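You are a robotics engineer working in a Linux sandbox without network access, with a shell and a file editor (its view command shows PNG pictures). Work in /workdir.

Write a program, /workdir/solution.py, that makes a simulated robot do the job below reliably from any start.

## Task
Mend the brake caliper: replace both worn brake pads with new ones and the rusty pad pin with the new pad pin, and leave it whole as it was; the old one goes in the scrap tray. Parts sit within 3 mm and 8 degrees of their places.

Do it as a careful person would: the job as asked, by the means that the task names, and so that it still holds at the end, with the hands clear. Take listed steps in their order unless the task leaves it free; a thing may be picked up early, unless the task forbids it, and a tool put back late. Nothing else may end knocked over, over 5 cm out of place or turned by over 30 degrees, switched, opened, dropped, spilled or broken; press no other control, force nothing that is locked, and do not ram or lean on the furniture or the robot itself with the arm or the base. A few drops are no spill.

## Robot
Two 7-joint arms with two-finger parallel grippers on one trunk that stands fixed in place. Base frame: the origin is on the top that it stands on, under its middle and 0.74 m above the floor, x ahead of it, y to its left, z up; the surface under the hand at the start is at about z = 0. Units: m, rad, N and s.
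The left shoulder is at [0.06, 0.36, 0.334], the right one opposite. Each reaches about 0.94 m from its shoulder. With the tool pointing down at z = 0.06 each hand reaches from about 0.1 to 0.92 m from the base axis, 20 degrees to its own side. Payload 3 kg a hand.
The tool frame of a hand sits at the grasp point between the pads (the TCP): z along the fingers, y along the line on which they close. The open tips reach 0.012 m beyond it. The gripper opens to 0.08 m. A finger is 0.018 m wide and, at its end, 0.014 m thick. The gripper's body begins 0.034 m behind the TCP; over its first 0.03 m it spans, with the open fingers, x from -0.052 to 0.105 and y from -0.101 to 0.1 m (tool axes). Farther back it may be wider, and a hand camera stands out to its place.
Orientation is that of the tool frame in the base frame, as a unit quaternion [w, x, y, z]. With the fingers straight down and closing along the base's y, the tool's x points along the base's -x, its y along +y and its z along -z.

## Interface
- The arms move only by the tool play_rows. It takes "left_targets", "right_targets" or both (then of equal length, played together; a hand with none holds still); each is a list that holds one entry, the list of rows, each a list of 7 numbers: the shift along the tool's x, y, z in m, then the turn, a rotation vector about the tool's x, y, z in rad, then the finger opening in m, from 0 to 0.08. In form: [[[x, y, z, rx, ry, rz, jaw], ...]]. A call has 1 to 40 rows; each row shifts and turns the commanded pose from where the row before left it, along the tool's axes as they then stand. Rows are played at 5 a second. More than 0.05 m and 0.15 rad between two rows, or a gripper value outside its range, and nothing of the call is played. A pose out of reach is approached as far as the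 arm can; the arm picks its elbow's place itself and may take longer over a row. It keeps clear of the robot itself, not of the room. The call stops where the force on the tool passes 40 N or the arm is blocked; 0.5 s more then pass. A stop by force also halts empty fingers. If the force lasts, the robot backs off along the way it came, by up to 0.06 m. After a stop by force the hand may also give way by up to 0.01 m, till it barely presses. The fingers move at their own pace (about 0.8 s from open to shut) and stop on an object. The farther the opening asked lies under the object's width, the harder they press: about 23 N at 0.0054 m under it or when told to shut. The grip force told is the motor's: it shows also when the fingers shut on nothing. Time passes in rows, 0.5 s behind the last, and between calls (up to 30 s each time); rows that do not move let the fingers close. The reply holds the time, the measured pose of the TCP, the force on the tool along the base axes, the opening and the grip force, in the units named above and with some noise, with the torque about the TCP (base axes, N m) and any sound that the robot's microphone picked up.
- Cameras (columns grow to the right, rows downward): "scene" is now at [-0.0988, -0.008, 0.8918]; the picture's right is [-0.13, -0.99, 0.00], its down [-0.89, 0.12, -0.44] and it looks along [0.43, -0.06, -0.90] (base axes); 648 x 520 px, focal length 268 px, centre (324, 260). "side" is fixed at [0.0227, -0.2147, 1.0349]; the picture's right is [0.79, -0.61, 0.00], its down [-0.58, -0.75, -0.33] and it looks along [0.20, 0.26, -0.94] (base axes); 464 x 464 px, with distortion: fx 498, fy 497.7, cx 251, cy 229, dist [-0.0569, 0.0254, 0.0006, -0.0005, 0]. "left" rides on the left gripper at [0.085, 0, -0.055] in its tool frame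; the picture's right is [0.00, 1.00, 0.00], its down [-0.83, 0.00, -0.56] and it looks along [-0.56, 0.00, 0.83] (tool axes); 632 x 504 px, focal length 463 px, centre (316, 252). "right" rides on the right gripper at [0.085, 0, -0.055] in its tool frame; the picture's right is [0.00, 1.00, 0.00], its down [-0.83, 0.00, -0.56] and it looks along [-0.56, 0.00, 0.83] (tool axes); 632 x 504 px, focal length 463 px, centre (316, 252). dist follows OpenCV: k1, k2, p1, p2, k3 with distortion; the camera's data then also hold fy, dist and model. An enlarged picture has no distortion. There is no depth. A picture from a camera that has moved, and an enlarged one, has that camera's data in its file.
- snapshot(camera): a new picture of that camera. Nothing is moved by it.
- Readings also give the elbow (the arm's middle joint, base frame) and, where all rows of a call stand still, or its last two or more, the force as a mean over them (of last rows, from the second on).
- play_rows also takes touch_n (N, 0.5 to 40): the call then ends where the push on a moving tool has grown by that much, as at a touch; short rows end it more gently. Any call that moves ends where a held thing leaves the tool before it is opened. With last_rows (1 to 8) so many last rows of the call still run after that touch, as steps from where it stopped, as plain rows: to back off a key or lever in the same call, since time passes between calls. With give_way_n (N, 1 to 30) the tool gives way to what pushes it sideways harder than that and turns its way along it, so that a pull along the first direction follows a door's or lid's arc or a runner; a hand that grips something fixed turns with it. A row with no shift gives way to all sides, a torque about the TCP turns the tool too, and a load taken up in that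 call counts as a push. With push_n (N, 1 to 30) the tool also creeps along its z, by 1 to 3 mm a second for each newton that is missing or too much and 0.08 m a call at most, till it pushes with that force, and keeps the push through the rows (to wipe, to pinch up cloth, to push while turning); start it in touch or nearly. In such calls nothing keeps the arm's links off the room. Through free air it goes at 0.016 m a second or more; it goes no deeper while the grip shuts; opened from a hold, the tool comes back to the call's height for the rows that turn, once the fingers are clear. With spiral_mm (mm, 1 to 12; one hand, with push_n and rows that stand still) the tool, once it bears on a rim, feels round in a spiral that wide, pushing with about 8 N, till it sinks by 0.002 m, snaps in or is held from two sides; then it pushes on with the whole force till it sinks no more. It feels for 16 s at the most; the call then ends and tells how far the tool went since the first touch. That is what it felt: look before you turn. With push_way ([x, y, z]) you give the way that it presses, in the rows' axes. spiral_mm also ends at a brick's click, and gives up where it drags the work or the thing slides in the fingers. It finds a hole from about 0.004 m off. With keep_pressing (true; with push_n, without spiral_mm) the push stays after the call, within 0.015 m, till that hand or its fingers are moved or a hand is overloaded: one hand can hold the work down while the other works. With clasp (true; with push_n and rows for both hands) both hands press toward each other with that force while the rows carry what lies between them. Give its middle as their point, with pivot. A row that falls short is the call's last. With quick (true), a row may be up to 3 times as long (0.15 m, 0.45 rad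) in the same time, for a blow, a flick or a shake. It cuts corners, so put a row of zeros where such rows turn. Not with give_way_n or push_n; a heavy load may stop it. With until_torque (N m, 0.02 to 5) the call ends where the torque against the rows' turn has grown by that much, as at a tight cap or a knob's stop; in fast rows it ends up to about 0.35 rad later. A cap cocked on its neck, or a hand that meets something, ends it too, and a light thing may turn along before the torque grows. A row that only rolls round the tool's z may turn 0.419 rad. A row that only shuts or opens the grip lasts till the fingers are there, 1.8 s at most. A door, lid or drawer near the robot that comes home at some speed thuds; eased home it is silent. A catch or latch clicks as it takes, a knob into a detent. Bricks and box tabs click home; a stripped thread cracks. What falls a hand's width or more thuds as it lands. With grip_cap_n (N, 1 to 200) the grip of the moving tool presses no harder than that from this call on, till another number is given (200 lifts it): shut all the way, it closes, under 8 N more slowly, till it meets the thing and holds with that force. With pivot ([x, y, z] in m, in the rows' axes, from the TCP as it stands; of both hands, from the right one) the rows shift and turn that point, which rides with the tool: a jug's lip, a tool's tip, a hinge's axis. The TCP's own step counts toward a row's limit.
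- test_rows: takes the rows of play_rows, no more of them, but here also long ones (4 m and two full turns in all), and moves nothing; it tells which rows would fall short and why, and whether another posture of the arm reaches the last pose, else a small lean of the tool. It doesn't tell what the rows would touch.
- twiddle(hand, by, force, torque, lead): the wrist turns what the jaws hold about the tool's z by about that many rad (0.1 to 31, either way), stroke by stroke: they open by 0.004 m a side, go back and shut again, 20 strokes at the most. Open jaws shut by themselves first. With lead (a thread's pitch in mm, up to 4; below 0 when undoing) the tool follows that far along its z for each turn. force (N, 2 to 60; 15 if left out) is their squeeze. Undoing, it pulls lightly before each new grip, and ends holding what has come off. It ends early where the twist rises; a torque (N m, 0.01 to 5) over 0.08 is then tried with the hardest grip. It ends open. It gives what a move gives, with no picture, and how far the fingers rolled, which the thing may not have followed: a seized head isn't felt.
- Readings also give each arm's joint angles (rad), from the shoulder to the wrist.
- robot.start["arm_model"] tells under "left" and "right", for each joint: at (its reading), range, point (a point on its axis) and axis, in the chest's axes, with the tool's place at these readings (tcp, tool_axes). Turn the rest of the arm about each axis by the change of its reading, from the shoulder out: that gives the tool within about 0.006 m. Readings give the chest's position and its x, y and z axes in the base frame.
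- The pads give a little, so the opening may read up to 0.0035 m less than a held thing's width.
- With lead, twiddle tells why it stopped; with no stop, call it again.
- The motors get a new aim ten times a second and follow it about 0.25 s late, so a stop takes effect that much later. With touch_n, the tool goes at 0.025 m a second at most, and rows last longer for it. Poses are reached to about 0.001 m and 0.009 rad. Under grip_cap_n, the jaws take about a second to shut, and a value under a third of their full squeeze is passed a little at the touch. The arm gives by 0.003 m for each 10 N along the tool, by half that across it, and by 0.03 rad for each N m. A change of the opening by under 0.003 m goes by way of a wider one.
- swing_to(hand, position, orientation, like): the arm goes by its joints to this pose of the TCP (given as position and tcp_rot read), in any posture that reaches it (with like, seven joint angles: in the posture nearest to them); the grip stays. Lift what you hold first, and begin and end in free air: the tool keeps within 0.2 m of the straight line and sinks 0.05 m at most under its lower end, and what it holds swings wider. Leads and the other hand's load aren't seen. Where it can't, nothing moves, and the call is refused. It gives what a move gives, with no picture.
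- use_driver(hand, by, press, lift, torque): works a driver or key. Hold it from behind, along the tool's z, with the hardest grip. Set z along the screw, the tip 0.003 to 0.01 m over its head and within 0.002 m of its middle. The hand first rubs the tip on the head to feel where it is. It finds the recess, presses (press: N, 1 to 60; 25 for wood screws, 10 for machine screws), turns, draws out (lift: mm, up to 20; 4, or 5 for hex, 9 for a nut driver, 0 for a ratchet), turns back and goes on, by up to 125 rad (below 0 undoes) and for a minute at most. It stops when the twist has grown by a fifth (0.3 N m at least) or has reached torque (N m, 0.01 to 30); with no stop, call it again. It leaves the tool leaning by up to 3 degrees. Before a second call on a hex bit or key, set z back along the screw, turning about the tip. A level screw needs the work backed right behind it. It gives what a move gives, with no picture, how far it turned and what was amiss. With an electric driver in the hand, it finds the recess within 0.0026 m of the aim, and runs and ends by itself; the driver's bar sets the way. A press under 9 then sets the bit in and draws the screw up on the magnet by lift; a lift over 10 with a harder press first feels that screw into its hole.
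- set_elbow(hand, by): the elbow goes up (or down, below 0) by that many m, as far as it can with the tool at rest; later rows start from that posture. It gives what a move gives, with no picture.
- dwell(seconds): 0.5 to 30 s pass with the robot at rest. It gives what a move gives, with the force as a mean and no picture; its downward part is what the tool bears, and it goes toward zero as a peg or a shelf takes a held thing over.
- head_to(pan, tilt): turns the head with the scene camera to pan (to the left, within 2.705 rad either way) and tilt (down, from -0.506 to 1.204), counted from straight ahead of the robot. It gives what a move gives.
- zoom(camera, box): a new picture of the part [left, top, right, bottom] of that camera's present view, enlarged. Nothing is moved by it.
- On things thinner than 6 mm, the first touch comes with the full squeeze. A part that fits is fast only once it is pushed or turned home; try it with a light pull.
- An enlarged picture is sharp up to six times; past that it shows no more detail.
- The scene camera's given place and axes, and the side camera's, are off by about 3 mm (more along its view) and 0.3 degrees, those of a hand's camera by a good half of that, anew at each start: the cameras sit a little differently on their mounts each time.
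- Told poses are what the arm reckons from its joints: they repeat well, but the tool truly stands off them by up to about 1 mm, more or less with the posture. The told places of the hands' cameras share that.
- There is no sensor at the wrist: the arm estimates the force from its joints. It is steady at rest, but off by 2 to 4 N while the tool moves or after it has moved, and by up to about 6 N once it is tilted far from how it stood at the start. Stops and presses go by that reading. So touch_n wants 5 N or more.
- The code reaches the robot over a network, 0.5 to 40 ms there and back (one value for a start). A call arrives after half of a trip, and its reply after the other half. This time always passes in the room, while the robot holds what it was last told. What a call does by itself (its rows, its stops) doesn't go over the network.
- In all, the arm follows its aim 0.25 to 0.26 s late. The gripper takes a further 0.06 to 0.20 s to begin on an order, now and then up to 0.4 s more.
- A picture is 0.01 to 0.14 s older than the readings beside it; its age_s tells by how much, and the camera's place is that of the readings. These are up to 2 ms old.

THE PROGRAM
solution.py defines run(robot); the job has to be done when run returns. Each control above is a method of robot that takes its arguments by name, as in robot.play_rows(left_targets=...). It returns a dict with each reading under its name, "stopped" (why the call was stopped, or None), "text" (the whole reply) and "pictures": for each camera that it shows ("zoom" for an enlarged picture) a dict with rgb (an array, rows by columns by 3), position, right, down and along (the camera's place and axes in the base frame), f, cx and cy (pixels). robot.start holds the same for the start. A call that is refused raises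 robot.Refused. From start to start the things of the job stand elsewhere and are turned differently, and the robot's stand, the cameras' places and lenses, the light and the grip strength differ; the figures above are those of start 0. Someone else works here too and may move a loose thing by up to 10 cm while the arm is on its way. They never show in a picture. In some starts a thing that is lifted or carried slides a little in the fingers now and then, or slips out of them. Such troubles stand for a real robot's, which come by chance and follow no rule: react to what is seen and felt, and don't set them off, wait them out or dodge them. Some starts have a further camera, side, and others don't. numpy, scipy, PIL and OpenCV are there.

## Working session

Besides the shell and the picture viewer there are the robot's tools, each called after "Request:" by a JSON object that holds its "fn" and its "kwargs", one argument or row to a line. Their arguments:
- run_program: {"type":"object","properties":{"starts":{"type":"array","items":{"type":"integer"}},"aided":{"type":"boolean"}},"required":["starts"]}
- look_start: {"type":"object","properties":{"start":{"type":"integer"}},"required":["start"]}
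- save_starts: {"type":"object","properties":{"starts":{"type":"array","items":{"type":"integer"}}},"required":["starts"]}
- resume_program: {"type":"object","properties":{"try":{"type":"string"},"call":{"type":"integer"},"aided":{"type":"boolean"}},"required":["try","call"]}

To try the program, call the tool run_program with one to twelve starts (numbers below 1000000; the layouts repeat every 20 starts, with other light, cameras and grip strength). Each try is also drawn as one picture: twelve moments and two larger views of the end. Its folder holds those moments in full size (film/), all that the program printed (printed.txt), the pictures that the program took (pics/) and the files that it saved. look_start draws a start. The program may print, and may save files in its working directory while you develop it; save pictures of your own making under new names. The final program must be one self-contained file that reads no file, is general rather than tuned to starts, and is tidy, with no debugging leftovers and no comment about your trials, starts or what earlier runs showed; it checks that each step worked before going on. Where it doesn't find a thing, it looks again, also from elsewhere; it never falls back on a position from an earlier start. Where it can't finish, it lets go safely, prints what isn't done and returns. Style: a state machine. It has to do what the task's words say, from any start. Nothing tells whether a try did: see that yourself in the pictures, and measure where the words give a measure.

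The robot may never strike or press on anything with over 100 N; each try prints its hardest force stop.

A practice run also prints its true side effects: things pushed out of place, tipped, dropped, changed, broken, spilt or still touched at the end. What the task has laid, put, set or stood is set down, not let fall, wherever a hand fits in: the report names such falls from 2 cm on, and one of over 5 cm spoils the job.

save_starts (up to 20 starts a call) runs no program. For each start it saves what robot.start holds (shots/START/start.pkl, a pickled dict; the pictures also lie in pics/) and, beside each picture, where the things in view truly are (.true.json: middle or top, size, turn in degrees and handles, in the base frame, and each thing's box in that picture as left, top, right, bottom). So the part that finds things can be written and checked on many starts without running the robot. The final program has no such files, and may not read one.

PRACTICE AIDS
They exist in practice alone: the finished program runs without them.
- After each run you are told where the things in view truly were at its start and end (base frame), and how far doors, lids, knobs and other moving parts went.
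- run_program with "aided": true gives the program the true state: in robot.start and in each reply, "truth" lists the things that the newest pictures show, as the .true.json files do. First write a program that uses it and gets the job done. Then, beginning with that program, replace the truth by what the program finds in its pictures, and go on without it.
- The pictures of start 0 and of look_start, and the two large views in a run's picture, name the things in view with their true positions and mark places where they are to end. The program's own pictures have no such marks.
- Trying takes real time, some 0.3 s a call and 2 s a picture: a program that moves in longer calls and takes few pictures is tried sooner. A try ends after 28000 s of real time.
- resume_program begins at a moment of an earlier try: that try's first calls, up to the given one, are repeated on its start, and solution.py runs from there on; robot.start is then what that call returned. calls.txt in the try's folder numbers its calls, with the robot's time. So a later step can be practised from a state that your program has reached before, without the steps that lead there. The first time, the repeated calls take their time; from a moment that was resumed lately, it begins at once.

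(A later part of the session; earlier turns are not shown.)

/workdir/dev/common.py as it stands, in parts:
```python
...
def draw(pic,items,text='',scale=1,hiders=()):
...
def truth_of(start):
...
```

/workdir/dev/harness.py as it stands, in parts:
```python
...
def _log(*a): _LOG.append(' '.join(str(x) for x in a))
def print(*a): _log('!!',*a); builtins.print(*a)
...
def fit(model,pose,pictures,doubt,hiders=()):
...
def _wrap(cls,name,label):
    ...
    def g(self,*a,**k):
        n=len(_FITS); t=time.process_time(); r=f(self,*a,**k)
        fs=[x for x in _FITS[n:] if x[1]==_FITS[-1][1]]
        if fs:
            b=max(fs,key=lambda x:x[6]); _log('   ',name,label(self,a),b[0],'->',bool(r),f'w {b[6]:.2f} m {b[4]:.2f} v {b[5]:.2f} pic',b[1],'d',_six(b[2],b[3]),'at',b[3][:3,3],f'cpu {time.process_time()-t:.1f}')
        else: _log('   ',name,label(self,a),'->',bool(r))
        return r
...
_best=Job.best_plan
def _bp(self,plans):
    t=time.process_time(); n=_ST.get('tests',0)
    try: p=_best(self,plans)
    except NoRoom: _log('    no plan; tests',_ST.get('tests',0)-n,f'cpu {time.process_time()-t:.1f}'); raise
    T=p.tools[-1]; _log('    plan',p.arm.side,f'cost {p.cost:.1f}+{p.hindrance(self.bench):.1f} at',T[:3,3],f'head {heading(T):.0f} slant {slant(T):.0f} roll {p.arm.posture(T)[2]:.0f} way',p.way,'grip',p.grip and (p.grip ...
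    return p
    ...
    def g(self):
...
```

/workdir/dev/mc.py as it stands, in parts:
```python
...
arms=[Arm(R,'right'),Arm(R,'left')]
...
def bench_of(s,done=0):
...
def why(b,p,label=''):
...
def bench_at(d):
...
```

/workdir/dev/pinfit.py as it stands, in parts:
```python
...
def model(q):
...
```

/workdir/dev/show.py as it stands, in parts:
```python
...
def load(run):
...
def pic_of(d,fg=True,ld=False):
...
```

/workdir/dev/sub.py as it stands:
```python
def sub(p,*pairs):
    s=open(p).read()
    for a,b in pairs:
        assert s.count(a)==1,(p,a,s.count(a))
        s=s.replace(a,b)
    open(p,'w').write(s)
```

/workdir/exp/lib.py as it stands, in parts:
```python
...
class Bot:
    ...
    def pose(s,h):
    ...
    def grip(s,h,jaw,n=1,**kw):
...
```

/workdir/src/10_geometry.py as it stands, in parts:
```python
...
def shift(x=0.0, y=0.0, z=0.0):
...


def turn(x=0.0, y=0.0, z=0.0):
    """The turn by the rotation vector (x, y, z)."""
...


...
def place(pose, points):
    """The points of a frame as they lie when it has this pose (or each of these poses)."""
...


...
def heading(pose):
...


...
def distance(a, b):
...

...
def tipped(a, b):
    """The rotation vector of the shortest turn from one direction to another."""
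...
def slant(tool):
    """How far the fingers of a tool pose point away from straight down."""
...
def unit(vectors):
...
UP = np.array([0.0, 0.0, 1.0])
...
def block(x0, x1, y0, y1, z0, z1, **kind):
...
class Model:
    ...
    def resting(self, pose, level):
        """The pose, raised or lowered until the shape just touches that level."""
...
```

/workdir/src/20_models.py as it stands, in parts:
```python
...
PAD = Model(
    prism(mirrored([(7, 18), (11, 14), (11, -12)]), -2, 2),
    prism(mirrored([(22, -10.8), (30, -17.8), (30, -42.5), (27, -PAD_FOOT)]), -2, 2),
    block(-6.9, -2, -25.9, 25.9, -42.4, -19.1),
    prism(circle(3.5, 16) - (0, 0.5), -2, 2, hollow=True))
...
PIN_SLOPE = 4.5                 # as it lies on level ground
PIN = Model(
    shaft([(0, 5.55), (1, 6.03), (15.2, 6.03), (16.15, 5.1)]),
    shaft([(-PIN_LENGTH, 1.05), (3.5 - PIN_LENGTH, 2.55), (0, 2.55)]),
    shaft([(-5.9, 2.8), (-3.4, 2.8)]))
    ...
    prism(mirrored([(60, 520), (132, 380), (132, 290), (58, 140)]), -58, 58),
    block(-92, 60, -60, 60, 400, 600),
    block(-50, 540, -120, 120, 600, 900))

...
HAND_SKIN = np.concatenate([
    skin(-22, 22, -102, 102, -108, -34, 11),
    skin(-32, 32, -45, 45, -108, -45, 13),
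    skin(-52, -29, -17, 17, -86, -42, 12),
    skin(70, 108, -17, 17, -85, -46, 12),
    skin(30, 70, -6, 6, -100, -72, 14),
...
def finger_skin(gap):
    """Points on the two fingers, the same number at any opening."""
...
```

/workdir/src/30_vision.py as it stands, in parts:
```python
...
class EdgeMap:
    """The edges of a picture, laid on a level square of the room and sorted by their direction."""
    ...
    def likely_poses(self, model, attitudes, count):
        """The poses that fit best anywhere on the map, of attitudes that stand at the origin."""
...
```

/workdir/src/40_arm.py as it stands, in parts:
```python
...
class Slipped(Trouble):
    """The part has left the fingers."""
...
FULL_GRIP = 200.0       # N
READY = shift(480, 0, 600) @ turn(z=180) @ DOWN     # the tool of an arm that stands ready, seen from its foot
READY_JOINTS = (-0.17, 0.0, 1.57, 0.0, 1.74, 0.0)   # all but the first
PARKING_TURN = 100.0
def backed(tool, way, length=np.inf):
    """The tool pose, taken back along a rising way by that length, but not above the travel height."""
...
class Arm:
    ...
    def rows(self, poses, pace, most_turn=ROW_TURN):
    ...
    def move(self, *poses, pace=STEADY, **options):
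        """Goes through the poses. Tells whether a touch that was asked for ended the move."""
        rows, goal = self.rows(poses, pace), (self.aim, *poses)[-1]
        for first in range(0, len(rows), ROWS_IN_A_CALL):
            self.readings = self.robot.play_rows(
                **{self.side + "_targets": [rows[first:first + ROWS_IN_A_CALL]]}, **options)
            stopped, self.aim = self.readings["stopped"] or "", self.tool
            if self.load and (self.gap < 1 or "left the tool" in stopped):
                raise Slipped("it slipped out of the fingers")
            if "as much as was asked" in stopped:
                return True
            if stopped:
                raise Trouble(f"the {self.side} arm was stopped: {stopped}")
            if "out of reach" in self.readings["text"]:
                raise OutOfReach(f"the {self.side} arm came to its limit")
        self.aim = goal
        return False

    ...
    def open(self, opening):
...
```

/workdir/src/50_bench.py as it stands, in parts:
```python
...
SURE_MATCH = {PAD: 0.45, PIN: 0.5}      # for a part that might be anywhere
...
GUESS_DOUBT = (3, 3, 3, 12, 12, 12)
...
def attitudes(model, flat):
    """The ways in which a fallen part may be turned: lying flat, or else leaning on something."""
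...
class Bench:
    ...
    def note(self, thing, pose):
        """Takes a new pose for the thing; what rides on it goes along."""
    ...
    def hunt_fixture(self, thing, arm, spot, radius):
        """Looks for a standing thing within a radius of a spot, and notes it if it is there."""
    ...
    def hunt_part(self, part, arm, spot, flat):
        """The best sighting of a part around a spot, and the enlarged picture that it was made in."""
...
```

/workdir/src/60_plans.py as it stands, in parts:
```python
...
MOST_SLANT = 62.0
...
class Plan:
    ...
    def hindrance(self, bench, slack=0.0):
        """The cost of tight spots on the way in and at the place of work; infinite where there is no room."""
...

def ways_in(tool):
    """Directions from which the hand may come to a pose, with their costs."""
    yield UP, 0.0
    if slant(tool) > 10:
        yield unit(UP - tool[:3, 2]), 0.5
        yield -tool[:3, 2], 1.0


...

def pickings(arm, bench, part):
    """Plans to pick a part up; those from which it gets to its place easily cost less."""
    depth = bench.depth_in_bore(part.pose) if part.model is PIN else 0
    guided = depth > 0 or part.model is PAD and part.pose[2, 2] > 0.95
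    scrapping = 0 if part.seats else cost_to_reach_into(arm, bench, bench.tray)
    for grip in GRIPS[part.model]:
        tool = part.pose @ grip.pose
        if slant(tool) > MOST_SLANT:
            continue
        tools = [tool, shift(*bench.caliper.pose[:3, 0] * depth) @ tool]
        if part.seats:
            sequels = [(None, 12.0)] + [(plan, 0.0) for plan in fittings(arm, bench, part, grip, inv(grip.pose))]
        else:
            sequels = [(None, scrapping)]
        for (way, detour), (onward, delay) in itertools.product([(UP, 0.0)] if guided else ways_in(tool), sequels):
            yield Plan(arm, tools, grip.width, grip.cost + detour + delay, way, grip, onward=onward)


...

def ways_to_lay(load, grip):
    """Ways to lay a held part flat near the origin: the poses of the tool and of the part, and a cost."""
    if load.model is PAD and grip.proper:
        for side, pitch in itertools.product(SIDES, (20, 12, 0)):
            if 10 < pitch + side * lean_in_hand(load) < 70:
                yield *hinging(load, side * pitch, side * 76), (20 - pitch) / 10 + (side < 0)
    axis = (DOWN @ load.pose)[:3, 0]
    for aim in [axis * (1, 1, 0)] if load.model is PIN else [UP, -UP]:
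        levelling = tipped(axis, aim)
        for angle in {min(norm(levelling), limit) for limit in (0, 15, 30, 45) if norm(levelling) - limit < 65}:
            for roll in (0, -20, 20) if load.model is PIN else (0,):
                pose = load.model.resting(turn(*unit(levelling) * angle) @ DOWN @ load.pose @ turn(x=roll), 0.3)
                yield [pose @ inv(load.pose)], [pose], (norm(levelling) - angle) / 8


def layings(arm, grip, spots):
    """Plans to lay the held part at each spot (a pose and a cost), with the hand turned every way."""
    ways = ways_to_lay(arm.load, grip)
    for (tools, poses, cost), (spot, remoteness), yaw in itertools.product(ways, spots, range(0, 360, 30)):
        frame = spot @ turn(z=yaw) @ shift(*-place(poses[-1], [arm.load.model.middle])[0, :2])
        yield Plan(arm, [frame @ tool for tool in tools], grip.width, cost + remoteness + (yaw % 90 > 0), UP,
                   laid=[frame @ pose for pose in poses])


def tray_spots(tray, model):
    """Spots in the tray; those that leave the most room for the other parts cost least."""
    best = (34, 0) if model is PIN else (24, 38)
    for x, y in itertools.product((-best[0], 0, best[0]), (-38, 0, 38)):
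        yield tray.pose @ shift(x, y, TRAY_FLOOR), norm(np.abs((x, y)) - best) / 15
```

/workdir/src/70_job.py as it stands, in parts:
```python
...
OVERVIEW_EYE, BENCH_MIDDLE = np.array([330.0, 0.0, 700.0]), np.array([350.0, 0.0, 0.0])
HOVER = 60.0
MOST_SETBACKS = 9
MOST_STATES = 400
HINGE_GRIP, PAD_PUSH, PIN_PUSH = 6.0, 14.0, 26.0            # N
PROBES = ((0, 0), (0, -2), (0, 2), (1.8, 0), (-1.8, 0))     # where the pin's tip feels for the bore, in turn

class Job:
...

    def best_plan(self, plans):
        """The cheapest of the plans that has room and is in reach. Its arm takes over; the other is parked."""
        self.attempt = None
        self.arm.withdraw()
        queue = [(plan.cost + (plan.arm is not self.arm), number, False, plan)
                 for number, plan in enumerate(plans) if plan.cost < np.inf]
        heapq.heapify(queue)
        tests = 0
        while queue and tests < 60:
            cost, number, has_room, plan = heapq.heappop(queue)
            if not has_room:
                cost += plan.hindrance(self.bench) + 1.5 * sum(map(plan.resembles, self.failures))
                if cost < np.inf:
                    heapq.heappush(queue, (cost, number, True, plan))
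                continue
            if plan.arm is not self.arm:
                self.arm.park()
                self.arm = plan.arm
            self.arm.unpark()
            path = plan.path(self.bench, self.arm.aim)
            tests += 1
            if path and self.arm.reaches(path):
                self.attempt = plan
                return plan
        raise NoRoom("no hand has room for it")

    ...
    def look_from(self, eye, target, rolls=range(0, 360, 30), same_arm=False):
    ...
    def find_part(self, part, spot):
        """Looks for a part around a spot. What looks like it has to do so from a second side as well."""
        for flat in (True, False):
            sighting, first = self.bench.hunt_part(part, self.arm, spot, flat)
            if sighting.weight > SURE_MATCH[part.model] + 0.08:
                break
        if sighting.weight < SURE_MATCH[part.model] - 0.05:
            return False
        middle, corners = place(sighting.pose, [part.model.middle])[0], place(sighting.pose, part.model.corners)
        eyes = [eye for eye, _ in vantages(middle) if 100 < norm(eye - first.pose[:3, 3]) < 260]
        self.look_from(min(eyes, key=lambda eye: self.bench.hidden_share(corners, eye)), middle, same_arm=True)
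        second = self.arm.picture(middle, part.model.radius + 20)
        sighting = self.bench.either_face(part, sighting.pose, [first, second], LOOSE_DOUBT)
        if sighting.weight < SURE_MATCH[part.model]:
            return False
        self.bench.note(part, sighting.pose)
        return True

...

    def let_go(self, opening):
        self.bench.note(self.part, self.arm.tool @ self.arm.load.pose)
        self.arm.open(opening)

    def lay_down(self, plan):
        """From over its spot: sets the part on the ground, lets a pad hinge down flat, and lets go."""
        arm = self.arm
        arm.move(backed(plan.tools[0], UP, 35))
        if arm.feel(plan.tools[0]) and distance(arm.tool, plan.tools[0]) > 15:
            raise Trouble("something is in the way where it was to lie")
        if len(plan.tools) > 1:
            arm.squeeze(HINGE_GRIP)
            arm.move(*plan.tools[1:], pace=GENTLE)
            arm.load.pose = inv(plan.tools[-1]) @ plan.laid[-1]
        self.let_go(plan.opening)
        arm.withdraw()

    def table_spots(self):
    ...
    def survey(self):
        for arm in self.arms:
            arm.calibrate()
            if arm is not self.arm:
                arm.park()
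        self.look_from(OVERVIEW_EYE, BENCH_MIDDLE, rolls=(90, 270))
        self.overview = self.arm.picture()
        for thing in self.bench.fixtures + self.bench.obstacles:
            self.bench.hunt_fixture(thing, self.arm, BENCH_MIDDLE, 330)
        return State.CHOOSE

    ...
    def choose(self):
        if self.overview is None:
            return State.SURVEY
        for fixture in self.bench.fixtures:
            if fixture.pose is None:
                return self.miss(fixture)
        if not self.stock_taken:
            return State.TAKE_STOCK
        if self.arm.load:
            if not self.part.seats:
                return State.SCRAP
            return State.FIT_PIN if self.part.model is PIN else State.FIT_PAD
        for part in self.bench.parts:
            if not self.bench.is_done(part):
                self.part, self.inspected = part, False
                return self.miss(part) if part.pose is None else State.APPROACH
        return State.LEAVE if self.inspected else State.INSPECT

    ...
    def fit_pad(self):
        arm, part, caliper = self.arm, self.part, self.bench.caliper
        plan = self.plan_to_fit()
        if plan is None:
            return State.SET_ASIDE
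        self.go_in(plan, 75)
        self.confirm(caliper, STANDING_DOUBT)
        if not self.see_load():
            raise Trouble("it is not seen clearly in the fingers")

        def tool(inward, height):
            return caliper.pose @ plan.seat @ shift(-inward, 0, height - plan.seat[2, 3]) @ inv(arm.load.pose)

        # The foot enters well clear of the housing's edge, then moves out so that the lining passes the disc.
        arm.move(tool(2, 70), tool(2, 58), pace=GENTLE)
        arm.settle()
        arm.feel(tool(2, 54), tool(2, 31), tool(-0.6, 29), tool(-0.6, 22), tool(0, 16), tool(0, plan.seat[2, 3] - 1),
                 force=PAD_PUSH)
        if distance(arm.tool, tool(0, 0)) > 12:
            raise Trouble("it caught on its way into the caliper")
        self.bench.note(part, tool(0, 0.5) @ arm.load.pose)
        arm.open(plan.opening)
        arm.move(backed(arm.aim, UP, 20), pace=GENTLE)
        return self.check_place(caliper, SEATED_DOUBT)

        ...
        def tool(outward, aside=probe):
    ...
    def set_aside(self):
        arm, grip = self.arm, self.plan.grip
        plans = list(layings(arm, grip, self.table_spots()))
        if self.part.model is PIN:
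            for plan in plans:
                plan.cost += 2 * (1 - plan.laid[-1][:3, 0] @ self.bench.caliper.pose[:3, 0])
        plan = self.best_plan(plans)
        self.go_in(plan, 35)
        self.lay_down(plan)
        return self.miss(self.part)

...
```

```bash
cd /workdir && grep -h "leaflet" runs/019_*/log.txt | cut -c1-150; python3 dev/show.py 019_start1 9 10; cp dev/out.png /tmp/a.png; python3 dev/show.py 019_start11 95r 106r; python3 -c "
import cv2,numpy as np
cv2.imwrite('/workdir/dev/out.png',np.vstack([cv2.imread('/tmp/a.png'),cv2.imread('/workdir/dev/out.png')]))"
```

```text
    hunt_fixture the leaflet LEAFLET -> True w 0.69 m 0.72 v 0.78 pic [10] d [ 0.  -0.   0.7 -0.   0.   0.1] at [ 352.8 -145.5    5.5] cpu 0.4
    hunt_fixture the leaflet LEAFLET -> False w 0.36 m 0.42 v 0.44 pic [10] d [-1.3  1.2 -0.4 -0.2 -0.  -0.8] at [752.6 -95.6  -0.3] cpu 0.4
    hunt_fixture the leaflet LEAFLET -> True w 0.71 m 0.72 v 0.88 pic [10] d [-0.  -0.   0.4 -0.   0.  -0. ] at [385.8 -37.8   5.6] cpu 0.5
    hunt_fixture the leaflet LEAFLET -> True w 0.79 m 0.84 v 0.68 pic [10] d [-0.2 -0.1  0.6  0.1  0.1  0. ] at [ 466.3 -164.8    6.9] cpu 0.4
```

View /workdir/dev/out.png

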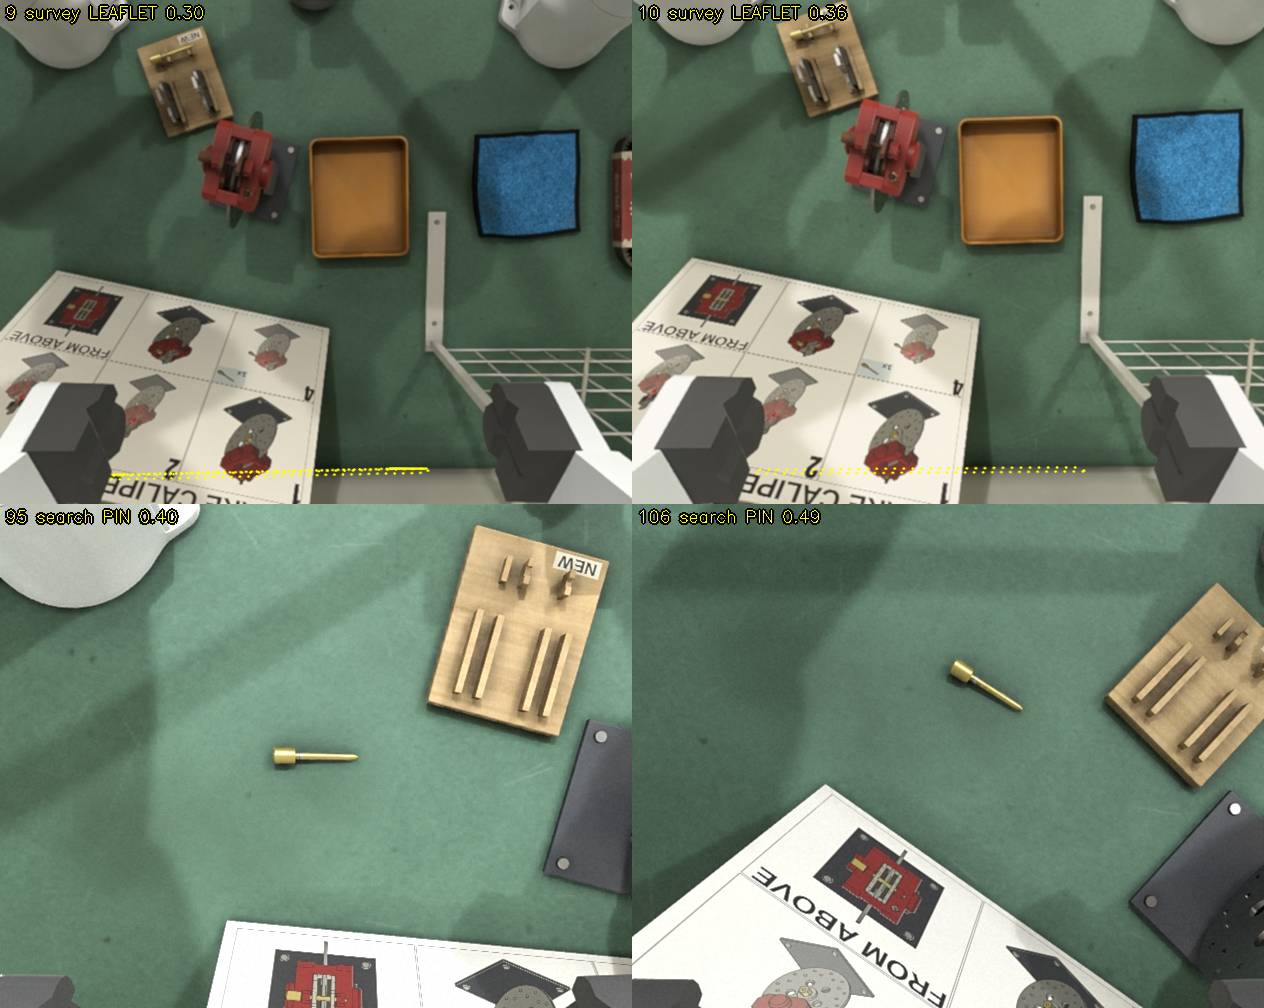

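```bash
cd /workdir && cat > dev/t7.py <<'EOF'
exec(open('/workdir/dev/mc.py').read())
P,F=load('019_start11')
d=P[95]; b=bench_at(d); pic=pic_of(d); spot=np.array([240,-180,0.])
true=PIN.resting(shift(240.5,-196)@turn(z=-90)@turn(y=-4.5),0)
s=fit(PIN,true,[pic],GUESS_DOUBT); print(s.weight,s.merit,s.pose[:3,3])
E=EdgeMap(pic,spot+14*UP,180,.9)
G=E.likely_poses(PIN,[PIN.resting(a,8) for a in attitudes(PIN,True)],22)
print([(i,g[:3,3].round()) for i,g in enumerate(G) if distance(g,true)<15])
fs=[f for f in F if f[1]==[95]]
print(sorted([(round(float(f[6]),2),f[3][:3,3].round().tolist()) for f in fs])[::-1][:8])
L=np.clip(E.layers.max(0)*255,0,255).astype(np.uint8)
print([(i,P[i]['tag'],round(P[i]['f'])) for i in range(95,102)])
for f in F:
    if f[1][0] in range(96,101): print(f[1],round(f[6],2),f[2][:3,3],f[3][:3,3])
ims=[draw(pic_of(P[96]),[(PIN,[f for f in F if f[1]==[96]][0][3])]),cv2.cvtColor(cv2.resize(L,(504,504)),cv2.COLOR_GRAY2BGR)]
cv2.imwrite('dev/out.png',np.hstack(ims))
EOF
python3 dev/t7.py
```

```text
0.44060992157977563 38.3125942375349 [ 240.17 -196.43    0.46]
[(17, array([ 243., -196.,   14.])), (21, array([ 245., -203.,   14.]))]
[(0.4, [240.0, -196.0, 9.0]), (0.39, [187.0, -66.0, 15.0]), (0.38, [209.0, -32.0, 14.0]), (0.38, [202.0, -84.0, 15.0]), (0.36, [219.0, -19.0, 12.0]), (0.35, [194.0, -101.0, 14.0]), (0.33, [244.0, -195.0, 14.0]), (0.33, [165.0, -15.0, 16.0])]
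[(95, 'search', 633), (96, 'search', 2306), (97, 'search', 2312), (98, 'search', 2312), (99, 'search', 2306), (100, 'search', 2306), (101, 'search', 633)]
[96] 0.54 [ 239.96 -195.85    9.09] [ 240.09 -196.33    6.63]
[97] 0.27 [202.19 -83.83  15.37] [203.31 -84.04  15.55]
[98] 0.37 [186.99 -65.8   14.91] [186.49 -67.67  14.69]
[99] 0.28 [219.25 -19.13  11.51] [220.01 -19.39  11.57]
[100] 0.27 [ 194.33 -100.98   14.47] [ 193.75 -102.11   14.27]
```

View /workdir/dev/out.png

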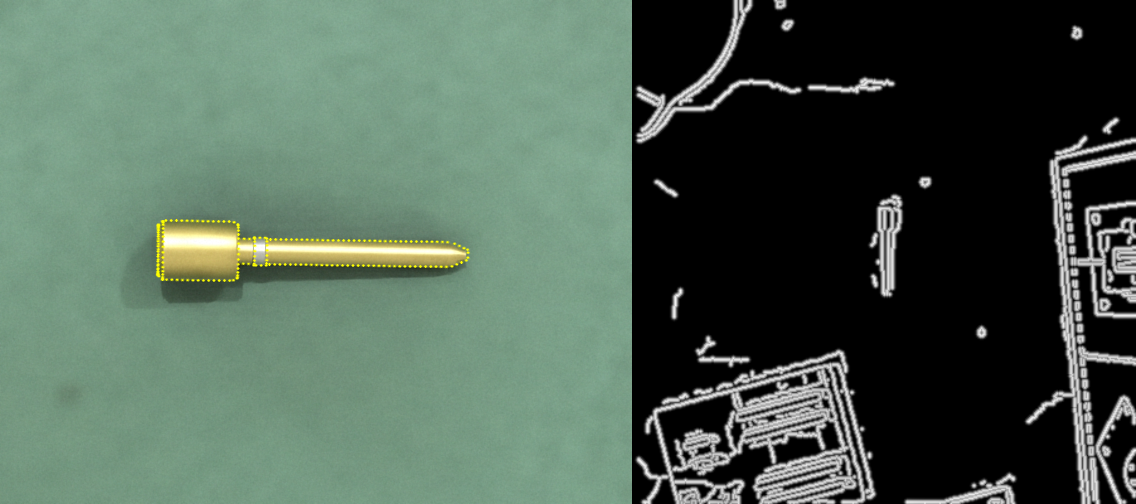

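```bash
cd /workdir && cat > dev/t6.py <<'EOF'
exec(open('/workdir/dev/mc.py').read())
P,F=load('019_start1')
b=bench_at(P[42])
print(b.holder.pose[:3,3],heading(b.holder.pose),truth_of(1)['holder'][:3,3])
for k in (3,4):
  if k==4: b=bench_of(1,4)
  for a in arms[1:]:
    for p in pickings(a,b,b.parts[k]):
        if p.grip.proper and p.grip.cost in (0,2) and p.onward is None and slant(p.tools[0])<20: why(b,p,str(k))
EOF
python3 dev/t6.py | cut -c1-200
```

```text
[ 152.69 -189.47    1.03] -71.28036430920918 [ 153.36 -186.14    0.  ]
3 l c13.0 hinf slant 15 z [ 0.08 -0.25 -0.97] roll -125 F 3 first ne@0.0 [ 173. -216.   63.] H 2 caliper@0.963 [ 257. -113.  172.] B 80 robot@0.0 [155. -68. 254.] span 439-462 route True
3 l c12.3 hinf slant 0 z [-0. -0. -1.] roll -129 F 3 first ne@0.0 [ 173. -214.   62.] H 4 neigh@7.1136 [ 103. -270.  444.] B 80 robot@0.0 [ 166. -120.  284.] span 491-522 route True
3 l c13.4 hinf slant 15 z [-0.08  0.25 -0.97] roll -130 F 3 first ne@0.76 [ 199. -206.   62.] H -18 neigh@7.1088 [ 111. -294.  434.] B 80 robot@0.0 [ 183. -176.  300.] span 550-582 route True
3 l c13.0 hinf slant 15 z [ 0.08 -0.25 -0.97] roll 55 F 3 first ne@0.72 [ 170. -207.   61.] H 2 caliper@0.1139 [ 257. -113.  172.] B 80 robot@0.0 [155. -68. 254.] span 439-462 route True
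3 l c12.0 hinf slant 0 z [ 0.  0. -1.] roll 51 F 3 first ne@0.120 [ 171. -210.   62.] H 4 neigh@7.960 [ 103. -270.  444.] B 80 robot@0.0 [ 166. -120.  284.] span 491-522 route True
3 l c13.0 hinf slant 15 z [-0.08  0.25 -0.97] roll 50 F 3 first ne@0.40 [ 199. -206.   62.] H -18 neigh@7.1008 [ 111. -294.  434.] B 80 robot@0.0 [ 183. -176.  300.] span 550-582 route True
4 l c13.0 hinf slant 15 z [ 0.08 -0.24 -0.97] roll -122 F 3 second n@0.0 [ 158. -165.   62.] H -8 caliper@2.216 [ 259. -104.  148.] B 79 robot@0.1 [ 73. -25. 249.] span 386-413 route True
4 l c12.3 hinf slant 0 z [-0. -0. -1.] roll -128 F 3 second n@0.4 [ 158. -165.   62.] H -6 caliper@0.10 [ 248. -104.  160.] B 80 robot@0.0 [151. -69. 283.] span 438-472 route True
4 l c13.4 hinf slant 15 z [-0.08  0.24 -0.97] roll -130 F 3 second n@0.76 [ 184. -155.   61.] H -4 caliper@2.4 [ 265. -119.  154.] B 80 robot@0.0 [ 167. -125.  299.] span 497-533 route True
4 l c13.0 hinf slant 15 z [ 0.08 -0.24 -0.97] roll 58 F 3 second n@0.44 [ 184. -156.   62.] H -8 caliper@2.260 [ 259. -104.  148.] B 79 robot@0.1 [ 73. -25. 249.] span 386-413 route True
4 l c12.0 hinf slant 0 z [ 0.  0. -1.] roll 52 F 3 second n@0.112 [ 158. -165.   62.] H -6 caliper@0.462 [ 248. -104.  160.] B 80 robot@0.0 [151. -69. 283.] span 438-472 route True
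4 l c13.0 hinf slant 15 z [-0.08  0.24 -0.97] roll 50 F 3 second n@0.40 [ 184. -155.   61.] H -4 caliper@2.472 [ 265. -119.  154.] B 80 robot@0.0 [ 167. -125.  299.] span 497-533 route True
```

```bash
cd /workdir && cat > /tmp/e.py <<'EOF'
exec(open('/workdir/dev/sub.py').read())
sub('/workdir/src/40_arm.py',('READY = shift(480, 0, 600)','READY = shift(480, 0, 680)'),('(-0.17, 0.0, 1.57, 0.0, 1.74, 0.0)   #','(0.0, 0.0, 1.13, 0.0, 2.01, 0.0)     #'),
('''                raise Slipped("it slipped out of the fingers")
''','''                raise Slipped("it slipped out of the fingers")
            if "left the tool" in stopped:
                return self.move(*poses, pace=pace, **options)
'''))
sub('/workdir/src/20_models.py',('block(-92, 60, -60, 60, 400, 600),\n    block(-50, 540, -120, 120, 600, 900))','block(-60, 60, -60, 60, 400, 600),\n    block(-30, 540, -120, 120, 600, 900))'))
sub('/workdir/src/60_plans.py',
('''def ways_in(tool):
''','''def cheapest(plans, *surcharges):
    """The plans with their whole costs, cheapest first. A surcharge is worked out only when it may matter."""
    queue = [(plan.cost, number, 0, plan) for number, plan in enumerate(plans)]
    heapq.heapify(queue)
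    while queue and queue[0][0] < np.inf:
        cost, number, paid, plan = heapq.heappop(queue)
        if paid == len(surcharges):
            yield cost, plan
        else:
            heapq.heappush(queue, (cost + surcharges[paid](plan), number, paid + 1, plan))


def ways_in(tool):
'''),
('''def ways_to_lay(load, grip):
''','''def toppled(model, pose):
    """The pose in which a part ends that is let go while it leans on its lowest point."""
    axis, corners = pose[:3, 0], place(pose, model.corners)
    aim = UP * axis[2] if model is PAD else unit(axis * (1, 1, 0)) + UP * np.radians(PIN_SLOPE)
    lowest = corners[corners[:, 2].argmin()]
    return model.resting(shift(*lowest) @ turn(*tipped(axis, aim)) @ shift(*-lowest) @ pose, 0)


def ways_to_lay(load, grip):
'''),
('''    ways = ways_to_lay(arm.load, grip)
''','''    ways = [(tools, [*poses, toppled(arm.load.model, poses[-1])], cost)
            for tools, poses, cost in ways_to_lay(arm.load, grip)]
'''),
('''def tray_spots(tray, model):
''','''def prospect(arms, bench, part, pose):
    """How much harder than usual it would be to go on with a part that lies so."""
    part.pose = pose
    plans = [plan for arm in arms for plan in pickings(arm, bench, part, proper_only=True)
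             if plan.onward or not part.seats]
    cost, _ = next(cheapest(plans, lambda plan: plan.hindrance(bench)), (np.inf, None))
    part.pose = None
    return np.clip(cost - (12 if part.model is PAD else 6), 0, 6)


def tray_spots(tray, model):
'''),
('def pickings(arm, bench, part):','def pickings(arm, bench, part, proper_only=False):'),
('''        if slant(tool) > MOST_SLANT:
            continue
        tools = [tool,''','''        if slant(tool) > MOST_SLANT or proper_only and (grip.cost > 1.5 or not grip.proper):
            continue
        if place(tool, HAND_SKIN)[:, 2].min() < 4 or place(tool, finger_skin(grip.width))[:, 2].min() < 0:
            continue
        tools = [tool,'''))
sub('/workdir/src/70_job.py',
('''    def best_plan(self, plans):
''','''    def best_plan(self, plans, *surcharges):
'''),
('''        queue = [(plan.cost + (plan.arm is not self.arm), number, False, plan)
                 for number, plan in enumerate(plans) if plan.cost < np.inf]
        heapq.heapify(queue)
        tests = 0
        while queue and tests < 60:
            cost, number, has_room, plan = heapq.heappop(queue)
            if not has_room:
                cost += plan.hindrance(self.bench) + 1.5 * sum(map(plan.resembles, self.failures))
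                if cost < np.inf:
                    heapq.heappush(queue, (cost, number, True, plan))
                continue
''','''        at_work = self.arm
        ranking = cheapest(plans, lambda plan: (plan.arm is not at_work) + 1.5 * sum(map(plan.resembles, self.failures)),
                           lambda plan: plan.hindrance(self.bench), *surcharges)
        for _, plan in itertools.islice(ranking, MOST_TESTS):
'''),
('''            tests += 1
''',''),
('MOST_STATES = 400\n','MOST_STATES = 400\nMOST_TESTS = 60\n'),
('''        for flat in (True, False):
            sighting, first = self.bench.hunt_part(part, self.arm, spot, flat)
            if sighting.weight > SURE_MATCH[part.model] + 0.08:
                break
''','''        finds = [self.bench.hunt_part(part, self.arm, spot, flat=True)]
        if finds[0][0].weight < SURE_MATCH[part.model] + 0.08:
            finds.append(self.bench.hunt_part(part, self.arm, spot, flat=False))
        sighting, first = max(finds, key=lambda find: find[0].merit)
'''),
('''        for thing in self.bench.fixtures + self.bench.obstacles:
            self.bench.hunt_fixture(thing, self.arm, BENCH_MIDDLE, 330)
''','''        for fixture in self.bench.fixtures:
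            self.bench.hunt_fixture(fixture, self.arm, BENCH_MIDDLE, 330)
        for obstacle, spot in itertools.product(self.bench.obstacles, BENCH_BACK):
            if obstacle.pose is None:
                self.look_from(OVERVIEW_EYE + spot * (0, 0.5, 0), spot, rolls=(90, 270))
                self.bench.hunt_fixture(obstacle, self.arm, spot, 330)
'''),
('''HOVER = 60.0
''','''BENCH_BACK = np.array([(500.0, y, 0.0) for y in (0, -220, 220)])
HOVER = 60.0
'''),
('''            arm.load.pose = inv(plan.tools[-1]) @ plan.laid[-1]
        self.let_go(plan.opening)
''','''        self.let_go(plan, plan.laid[-1])
'''),
('''    def let_go(self, opening):
        self.bench.note(self.part, self.arm.tool @ self.arm.load.pose)
        self.arm.open(opening)
''','''    def let_go(self, plan, pose):
        """Opens the fingers; the part is expected to come to rest in that pose."""
        self.bench.note(self.part, pose)
        self.arm.open(plan.opening)
'''),
('''        self.bench.note(part, tool(0, 0.5) @ arm.load.pose)
        arm.open(plan.opening)
''','''        self.let_go(plan, tool(0, 0.5) @ arm.load.pose)
'''),
('''        self.let_go(plan.opening)
        arm.move(backed(arm.aim, UP, 15)''','''        self.let_go(plan, arm.tool @ arm.load.pose)
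        arm.move(backed(arm.aim, UP, 15)'''),
('''        arm, grip = self.arm, self.plan.grip
        plans = list(layings(arm, grip, self.table_spots()))
        if self.part.model is PIN:
            for plan in plans:
                plan.cost += 2 * (1 - plan.laid[-1][:3, 0] @ self.bench.caliper.pose[:3, 0])
        plan = self.best_plan(plans)
''','''        plan = self.best_plan(layings(self.arm, self.plan.grip, self.table_spots()),
                              lambda plan: prospect(self.arms, self.bench, self.part, plan.laid[-1]))
'''))
sub('/workdir/dev/harness.py',('def _bp(self,plans):','def _bp(self,plans,*sur):'),('_best(self,plans)','_best(self,plans,*sur)'),
('''        fs=[x for x in _FITS[n:] if x[1]==_FITS[-1][1]]
''','''        fs=[x for x in _FITS[n:] if (x[3] is r[0].pose if name=='hunt_part' else x[1]==_FITS[-1][1])]
'''))
EOF
python3 /tmp/e.py; cat > dev/x_drop.py <<'EOF'
# drops injected for stress tests
_INJECT=True
_DR={}
def _prepare(job,robot):
    seed=int(robot.start['pictures']['left']['rgb'].astype(np.int64).sum())//20000+int(1e4*robot.start['left_position'][0])
    rng=np.random.default_rng(seed)
    for k in rng.choice(6,_NDROPS,replace=False,p=_PROB):
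        _DR[job.bench.parts[k]]=dict(at=rng.uniform(25,130) if rng.random()<.5 else rng.uniform(130,600),done=0.0)
def _inject(s,k):
    job=_ST['job']; d=_DR.get(job.part)
    if not d or not job.arm.load or 'touch_n' in k or 'grip_cap_n' in k: return None
    key=[a for a in k if 'targets' in a][0]; rows=k[key][0]
    for i,row in enumerate(rows):
        d['done']+=1000*norm(row[:3])
        if d['done']>d['at']:
            del _DR[job.part]
            s.r.play_rows(**{key:[rows[:i+1]]})
            s.r.play_rows(**{key:[[[0]*6+[min(job.arm.gap/1000+.005,.08)]]]})
            r=s.r.play_rows(**{key:[[[0]*7]]})
            _log('   DROP at',np.array(r[key[:-8]+'_position'])*1000,r[key[:-8]+'_finger_gap'])
            return r
_NDROPS=3; _PROB=np.array([2,1,1,2,2,2])/10
EOF
dev/mk.sh dev/x_drop.py
```

```text
(no output)
```

Request:
{"fn": "run_program", "kwargs": {
  "starts": [1,4,5,9,12,14],
  "aided": true
}}

```text
start 1: the program ran to its end; ended at 581 s after 523 calls; force stops 0; side effects: brake old was dropped, not set down; picture: runs/020_start1/film.png
truly, at the start (base frame, m): new brake pad middle [0.185, -0.202, 0.044], turned -71.0 degrees; new brake pad middle [0.169, -0.154, 0.044], turned -71.0 degrees; new pad pin middle [0.118, -0.199, 0.027], turned 54.0 degrees; worn brake pad middle [0.283, -0.097, 0.168], turned -105.0 degrees; worn brake pad middle [0.287, -0.083, 0.168], turned 75.0 degrees; rusty pad pin middle [0.283, -0.096, 0.181], turned -105.0 degrees; scrap tray top [0.319, 0.064, 0.004], turned -88.0 degrees; brake leaflet middle [0.566, -0.204, 0.133], turned -102.0 degrees; scrap tray middle [0.319, 0.064, 0.015], turned -88.0 degrees
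truly, at the end (base frame, m): new brake pad middle [0.09, 0.211, 0.005], turned -137.0 degrees; new brake pad middle [0.341, 0.039, 0.009], turned -35.0 degrees; new pad pin middle [0.117, -0.197, 0.027], turned 27.0 degrees; worn brake pad middle [0.36, 0.01, 0.036], turned -87.0 degrees; worn brake pad middle [0.281, 0.064, 0.009], turned -3.0 degrees; rusty pad pin middle [0.319, 0.099, 0.009], turned 40.0 degrees; scrap tray top [0.319, 0.064, 0.004], turned -88.0 degrees
SCRAP, the first worn pad: it slipped out of the fingers
FIT_PAD, the first new pad: it slipped out of the fingers
APPROACH, the first new pad: no hand has room for it
APPROACH, the first new pad: no hand has room for it
APPROACH, the first new pad: no hand has room for it
APPROACH, the first new pad: no hand has room for it
APPROACH, the first new pad: no hand has room for it
APPROACH, the first new pad: no hand has room for it
APPROACH, the first new pad: no hand has room for it
APPROACH, the first new pad: no hand has room for it
APPROACH, the first new pad: no hand has room for it
Not done: the first new pad is not in its seat; the second new pad is not in its seat; the new pin is not in its seat.

start 4: the program ran to its end; ended at 118 s after 82 calls; force stops 0; side effects: brake old pin was dropped, not set down; picture: runs/020_start4/film.png
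truly, at the start (base frame, m): new brake pad middle [0.269, -0.255, 0.044], turned -124.0 degrees; new brake pad middle [0.297, -0.213, 0.044], turned -124.0 degrees; new pad pin middle [0.23, -0.2, 0.027], turned 1.0 degrees; worn brake pad middle [0.283, -0.047, 0.168], turned -105.0 degrees; worn brake pad middle [0.287, -0.033, 0.168], turned 75.0 degrees; rusty pad pin middle [0.283, -0.046, 0.181], turned -105.0 degrees; scrap tray top [0.234, 0.148, 0.004], turned -74.0 degrees; brake leaflet middle [0.496, -0.126, 0.133], turned -92.0 degrees
truly, at the end (base frame, m): new brake pad middle [0.269, -0.255, 0.044], turned -124.0 degrees; new brake pad middle [0.297, -0.213, 0.044], turned -124.0 degrees; new pad pin middle [0.23, -0.2, 0.027], turned -33.0 degrees; worn brake pad middle [0.283, -0.047, 0.168], turned -105.0 degrees; worn brake pad middle [0.287, -0.033, 0.168], turned 75.0 degrees; rusty pad pin middle [0.292, -0.08, 0.011], turned -37.0 degrees; scrap tray top [0.234, 0.148, 0.004], turned -74.0 degrees
DRAW_OUT, the rusty pin: it slipped out of the fingers
APPROACH, the rusty pin: no hand has room for it
APPROACH, the rusty pin: no hand has room for it
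APPROACH, the rusty pin: no hand has room for it
APPROACH, the rusty pin: no hand has room for it
APPROACH, the rusty pin: no hand has room for it
APPROACH, the rusty pin: no hand has room for it
APPROACH, the rusty pin: no hand has room for it
APPROACH, the rusty pin: no hand has room for it
APPROACH, the rusty pin: no hand has room for it
Not done: the rusty pin is not in the scrap tray; the first worn pad is not in the scrap tray; the second worn pad is not in the scrap tray; the first new pad is not in its seat; the second new pad is not in its seat; the new pin is not in its seat.

start 5: the program ran to its end; ended at 310 s after 286 calls; force stops 0; side effects: brake old pin was dropped, not set down; brake old was dropped, not set down; picture: runs/020_start5/film.png
truly, at the start (base frame, m): new brake pad middle [0.351, -0.189, 0.044], turned -100.0 degrees; new brake pad middle [0.359, -0.14, 0.044], turned -100.0 degrees; new pad pin middle [0.293, -0.155, 0.027], turned 26.0 degrees; worn brake pad middle [0.233, 0.003, 0.168], turned -105.0 degrees; worn brake pad middle [0.237, 0.017, 0.168], turned 75.0 degrees; rusty pad pin middle [0.233, 0.004, 0.181], turned -105.0 degrees; scrap tray top [0.296, 0.157, 0.004], turned -101.0 degrees; brake leaflet middle [0.565, -0.014, 0.133], turned -85.0 degrees
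truly, at the end (base frame, m): new brake pad middle [0.351, -0.189, 0.044], turned -100.0 degrees; new brake pad middle [0.359, -0.14, 0.044], turned -100.0 degrees; new pad pin middle [0.293, -0.155, 0.027], turned 26.0 degrees; worn brake pad middle [0.37, 0.151, 0.029], turned -9.0 degrees; worn brake pad middle [0.237, 0.017, 0.168], turned 75.0 degrees; rusty pad pin middle [0.282, 0.135, 0.009], turned -159.0 degrees; scrap tray top [0.296, 0.157, 0.004], turned -101.0 degrees
SCRAP, the rusty pin: it slipped out of the fingers
SCRAP, the first worn pad: it slipped out of the fingers
APPROACH, the first worn pad: no hand has room for it
APPROACH, the first worn pad: no hand has room for it
APPROACH, the first worn pad: no hand has room for it
APPROACH, the first worn pad: no hand has room for it
APPROACH, the first worn pad: no hand has room for it
APPROACH, the first worn pad: no hand has room for it
APPROACH, the first worn pad: no hand has room for it
APPROACH, the first worn pad: no hand has room for it
APPROACH, the first worn pad: no hand has room for it
Not done: the first worn pad is not in the scrap tray; the second worn pad is not in the scrap tray; the first new pad is not in its seat; the second new pad is not in its seat; the new pin is not in its seat.

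start 9: the program ran to its end; ended at 2367 s after 1896 calls; force stops 0; side effects: none; picture: runs/020_start9/film.png
truly, at the start (base frame, m): new brake pad middle [0.215, -0.123, 0.044], turned -105.0 degrees; new brake pad middle [0.228, -0.075, 0.044], turned -105.0 degrees; new pad pin middle [0.16, -0.084, 0.027], turned 26.0 degrees; worn brake pad middle [0.283, 0.053, 0.168], turned -105.0 degrees; worn brake pad middle [0.287, 0.067, 0.168], turned 75.0 degrees; rusty pad pin middle [0.283, 0.054, 0.181], turned -105.0 degrees; scrap tray top [0.166, 0.194, 0.004], turned -72.0 degrees; brake leaflet middle [0.531, -0.029, 0.133], turned -103.0 degrees
truly, at the end (base frame, m): new brake pad middle [0.344, 0.331, 0.036], turned -1.0 degrees; new brake pad middle [0.228, -0.075, 0.044], turned -105.0 degrees; new pad pin middle [0.16, -0.084, 0.027], turned 21.0 degrees; worn brake pad middle [0.126, 0.181, 0.009], turned -133.0 degrees; worn brake pad middle [0.191, 0.228, 0.009], turned 51.0 degrees; rusty pad pin middle [0.212, 0.174, 0.009], turned 149.0 degrees; scrap tray top [0.166, 0.194, 0.004], turned -72.0 degrees
DRAW_OUT, the second worn pad: it slipped out of the fingers
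GRASP, the second worn pad: the right arm was stopped: stopped in row 12 (right hand): the arm was blocked (forearm on something outside); the commanded pose is now the measured one
GRASP, the second worn pad: the right arm was stopped: stopped in row 12 (right hand): the arm was blocked (forearm on something outside); the commanded pose is now the measured one
FIT_PAD, the first new pad: it slipped out of the fingers
APPROACH, the first new pad: no hand has room for it
APPROACH, the first new pad: no hand has room for it
APPROACH, the first new pad: no hand has room for it
APPROACH, the first new pad: no hand has room for it
APPROACH, the first new pad: no hand has room for it
APPROACH, the first new pad: no hand has room for it
APPROACH, the first new pad: no hand has room for it
APPROACH, the first new pad: no hand has room for it
APPROACH, the first new pad: no hand has room for it
Not done: the first new pad is not in its seat; the second new pad is not in its seat; the new pin is not in its seat.

start 12: the program ran to its end; ended at 112 s after 94 calls; force stops 0; side effects: brake old pin was dropped, not set down; picture: runs/020_start12/film.png
truly, at the start (base frame, m): new brake pad middle [0.255, -0.153, 0.044], turned -124.0 degrees; new brake pad middle [0.283, -0.112, 0.044], turned -124.0 degrees; new pad pin middle [0.216, -0.098, 0.027], turned 1.0 degrees; worn brake pad middle [0.283, 0.053, 0.168], turned -105.0 degrees; worn brake pad middle [0.287, 0.067, 0.168], turned 75.0 degrees; rusty pad pin middle [0.283, 0.054, 0.181], turned -105.0 degrees; scrap tray top [0.24, 0.222, 0.004], turned -69.0 degrees; brake leaflet middle [0.501, 0.05, 0.133], turned -84.0 degrees
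truly, at the end (base frame, m): new brake pad middle [0.255, -0.153, 0.044], turned -124.0 degrees; new brake pad middle [0.283, -0.112, 0.044], turned -124.0 degrees; new pad pin middle [0.216, -0.098, 0.027], turned 1.0 degrees; worn brake pad middle [0.283, 0.053, 0.168], turned -105.0 degrees; worn brake pad middle [0.287, 0.067, 0.168], turned 75.0 degrees; rusty pad pin middle [0.378, 0.132, 0.005], turned 146.0 degrees; scrap tray top [0.24, 0.222, 0.004], turned -69.0 degrees
SCRAP, the rusty pin: it slipped out of the fingers
APPROACH, the rusty pin: no hand has room for it
APPROACH, the rusty pin: no hand has room for it
APPROACH, the rusty pin: no hand has room for it
APPROACH, the rusty pin: no hand has room for it
APPROACH, the rusty pin: no hand has room for it
APPROACH, the rusty pin: no hand has room for it
APPROACH, the rusty pin: no hand has room for it
APPROACH, the rusty pin: no hand has room for it
APPROACH, the rusty pin: no hand has room for it
Not done: the rusty pin is not in the scrap tray; the first worn pad is not in the scrap tray; the second worn pad is not in the scrap tray; the first new pad is not in its seat; the second new pad is not in its seat; the new pin is not in its seat.

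start 14: the program ran to its end; ended at 1176 s after 775 calls; force stops 3, the hardest at 40 N; side effects: none; picture: runs/020_start14/film.png
truly, at the start (base frame, m): new brake pad middle [0.173, -0.075, 0.044], turned -113.0 degrees; new brake pad middle [0.193, -0.029, 0.044], turned -113.0 degrees; new pad pin middle [0.124, -0.029, 0.027], turned 18.0 degrees; worn brake pad middle [0.233, 0.103, 0.168], turned -105.0 degrees; worn brake pad middle [0.237, 0.117, 0.168], turned 75.0 degrees; rusty pad pin middle [0.233, 0.104, 0.181], turned -105.0 degrees; scrap tray top [0.31, 0.263, 0.004], turned -94.0 degrees; brake leaflet middle [0.541, 0.064, 0.133], turned -83.0 degrees
truly, at the end (base frame, m): new brake pad middle [0.233, 0.103, 0.168], turned -105.0 degrees; new brake pad middle [0.33, -0.029, 0.005], turned 0.0 degrees; new pad pin middle [0.132, -0.032, 0.027], turned -23.0 degrees; worn brake pad middle [0.345, 0.237, 0.009], turned -4.0 degrees; worn brake pad middle [0.271, 0.289, 0.009], turned -4.0 degrees; rusty pad pin middle [0.313, 0.298, 0.009], turned -74.0 degrees; scrap tray top [0.31, 0.263, 0.004], turned -94.0 degrees
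DRAW_OUT, the first new pad: it slipped out of the fingers
APPROACH, the first new pad: the right arm was stopped: stopped in row 14 (right hand): the arm was blocked (hand on something outside); the commanded pose is now the measured one
APPROACH, the first new pad: the right arm was stopped: stopped in row 32 (right hand): the arm was blocked; the commanded pose is now the measured one
APPROACH, the first new pad: the right arm was stopped: stopped in row 2 (right hand): the arm was blocked; the commanded pose is now the measured one
APPROACH, the first new pad: the right arm was stopped: stopped in row 3 (right hand): the force on the tool passed its limit at 40 N (the readings are from after the stop); the commanded pose is now the measured one
APPROACH, the first new pad: the right arm was stopped: stopped in row 6 (right hand): the force on the tool passed its limit at 40 N (the readings are from after the stop); the commanded pose is now the measured one
APPROACH, the first new pad: the right arm was stopped: stopped in row 3 (right hand): the arm was blocked (hand on something outside); the commanded pose is now the measured one
APPROACH, the first new pad: the right arm was stopped: stopped in row 3 (right hand): the arm was blocked; the commanded pose is now the measured one
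DRAW_OUT, the second new pad: it slipped out of the fingers
DRAW_OUT, the second new pad: it slipped out of the fingers
SET_ASIDE, the second new pad: the right arm was stopped: stopped in row 14 (right hand): the force on the tool passed its limit at 40 N (the readings are from after the stop); the commanded pose is now the measured one
APPROACH, the second new pad: it does not lie as it seemed to
GRASP, the second new pad: the fingers did not close on it as they should
SET_ASIDE, the second new pad: the right arm was stopped: stopped in row 14 (right hand): the arm was blocked (forearm on something outside); the commanded pose is now the measured one
SET_ASIDE, the second new pad: it slipped out of the fingers
GRASP, the second new pad: the right arm was stopped: stopped in row 3 (right hand): the arm was blocked (forearm on something outside); the commanded pose is now the measured one
APPROACH, the second new pad: no hand has room for it
APPROACH, the second new pad: no hand has room for it
Not done: the second new pad is not in its seat; the new pin is not in its seat.
```

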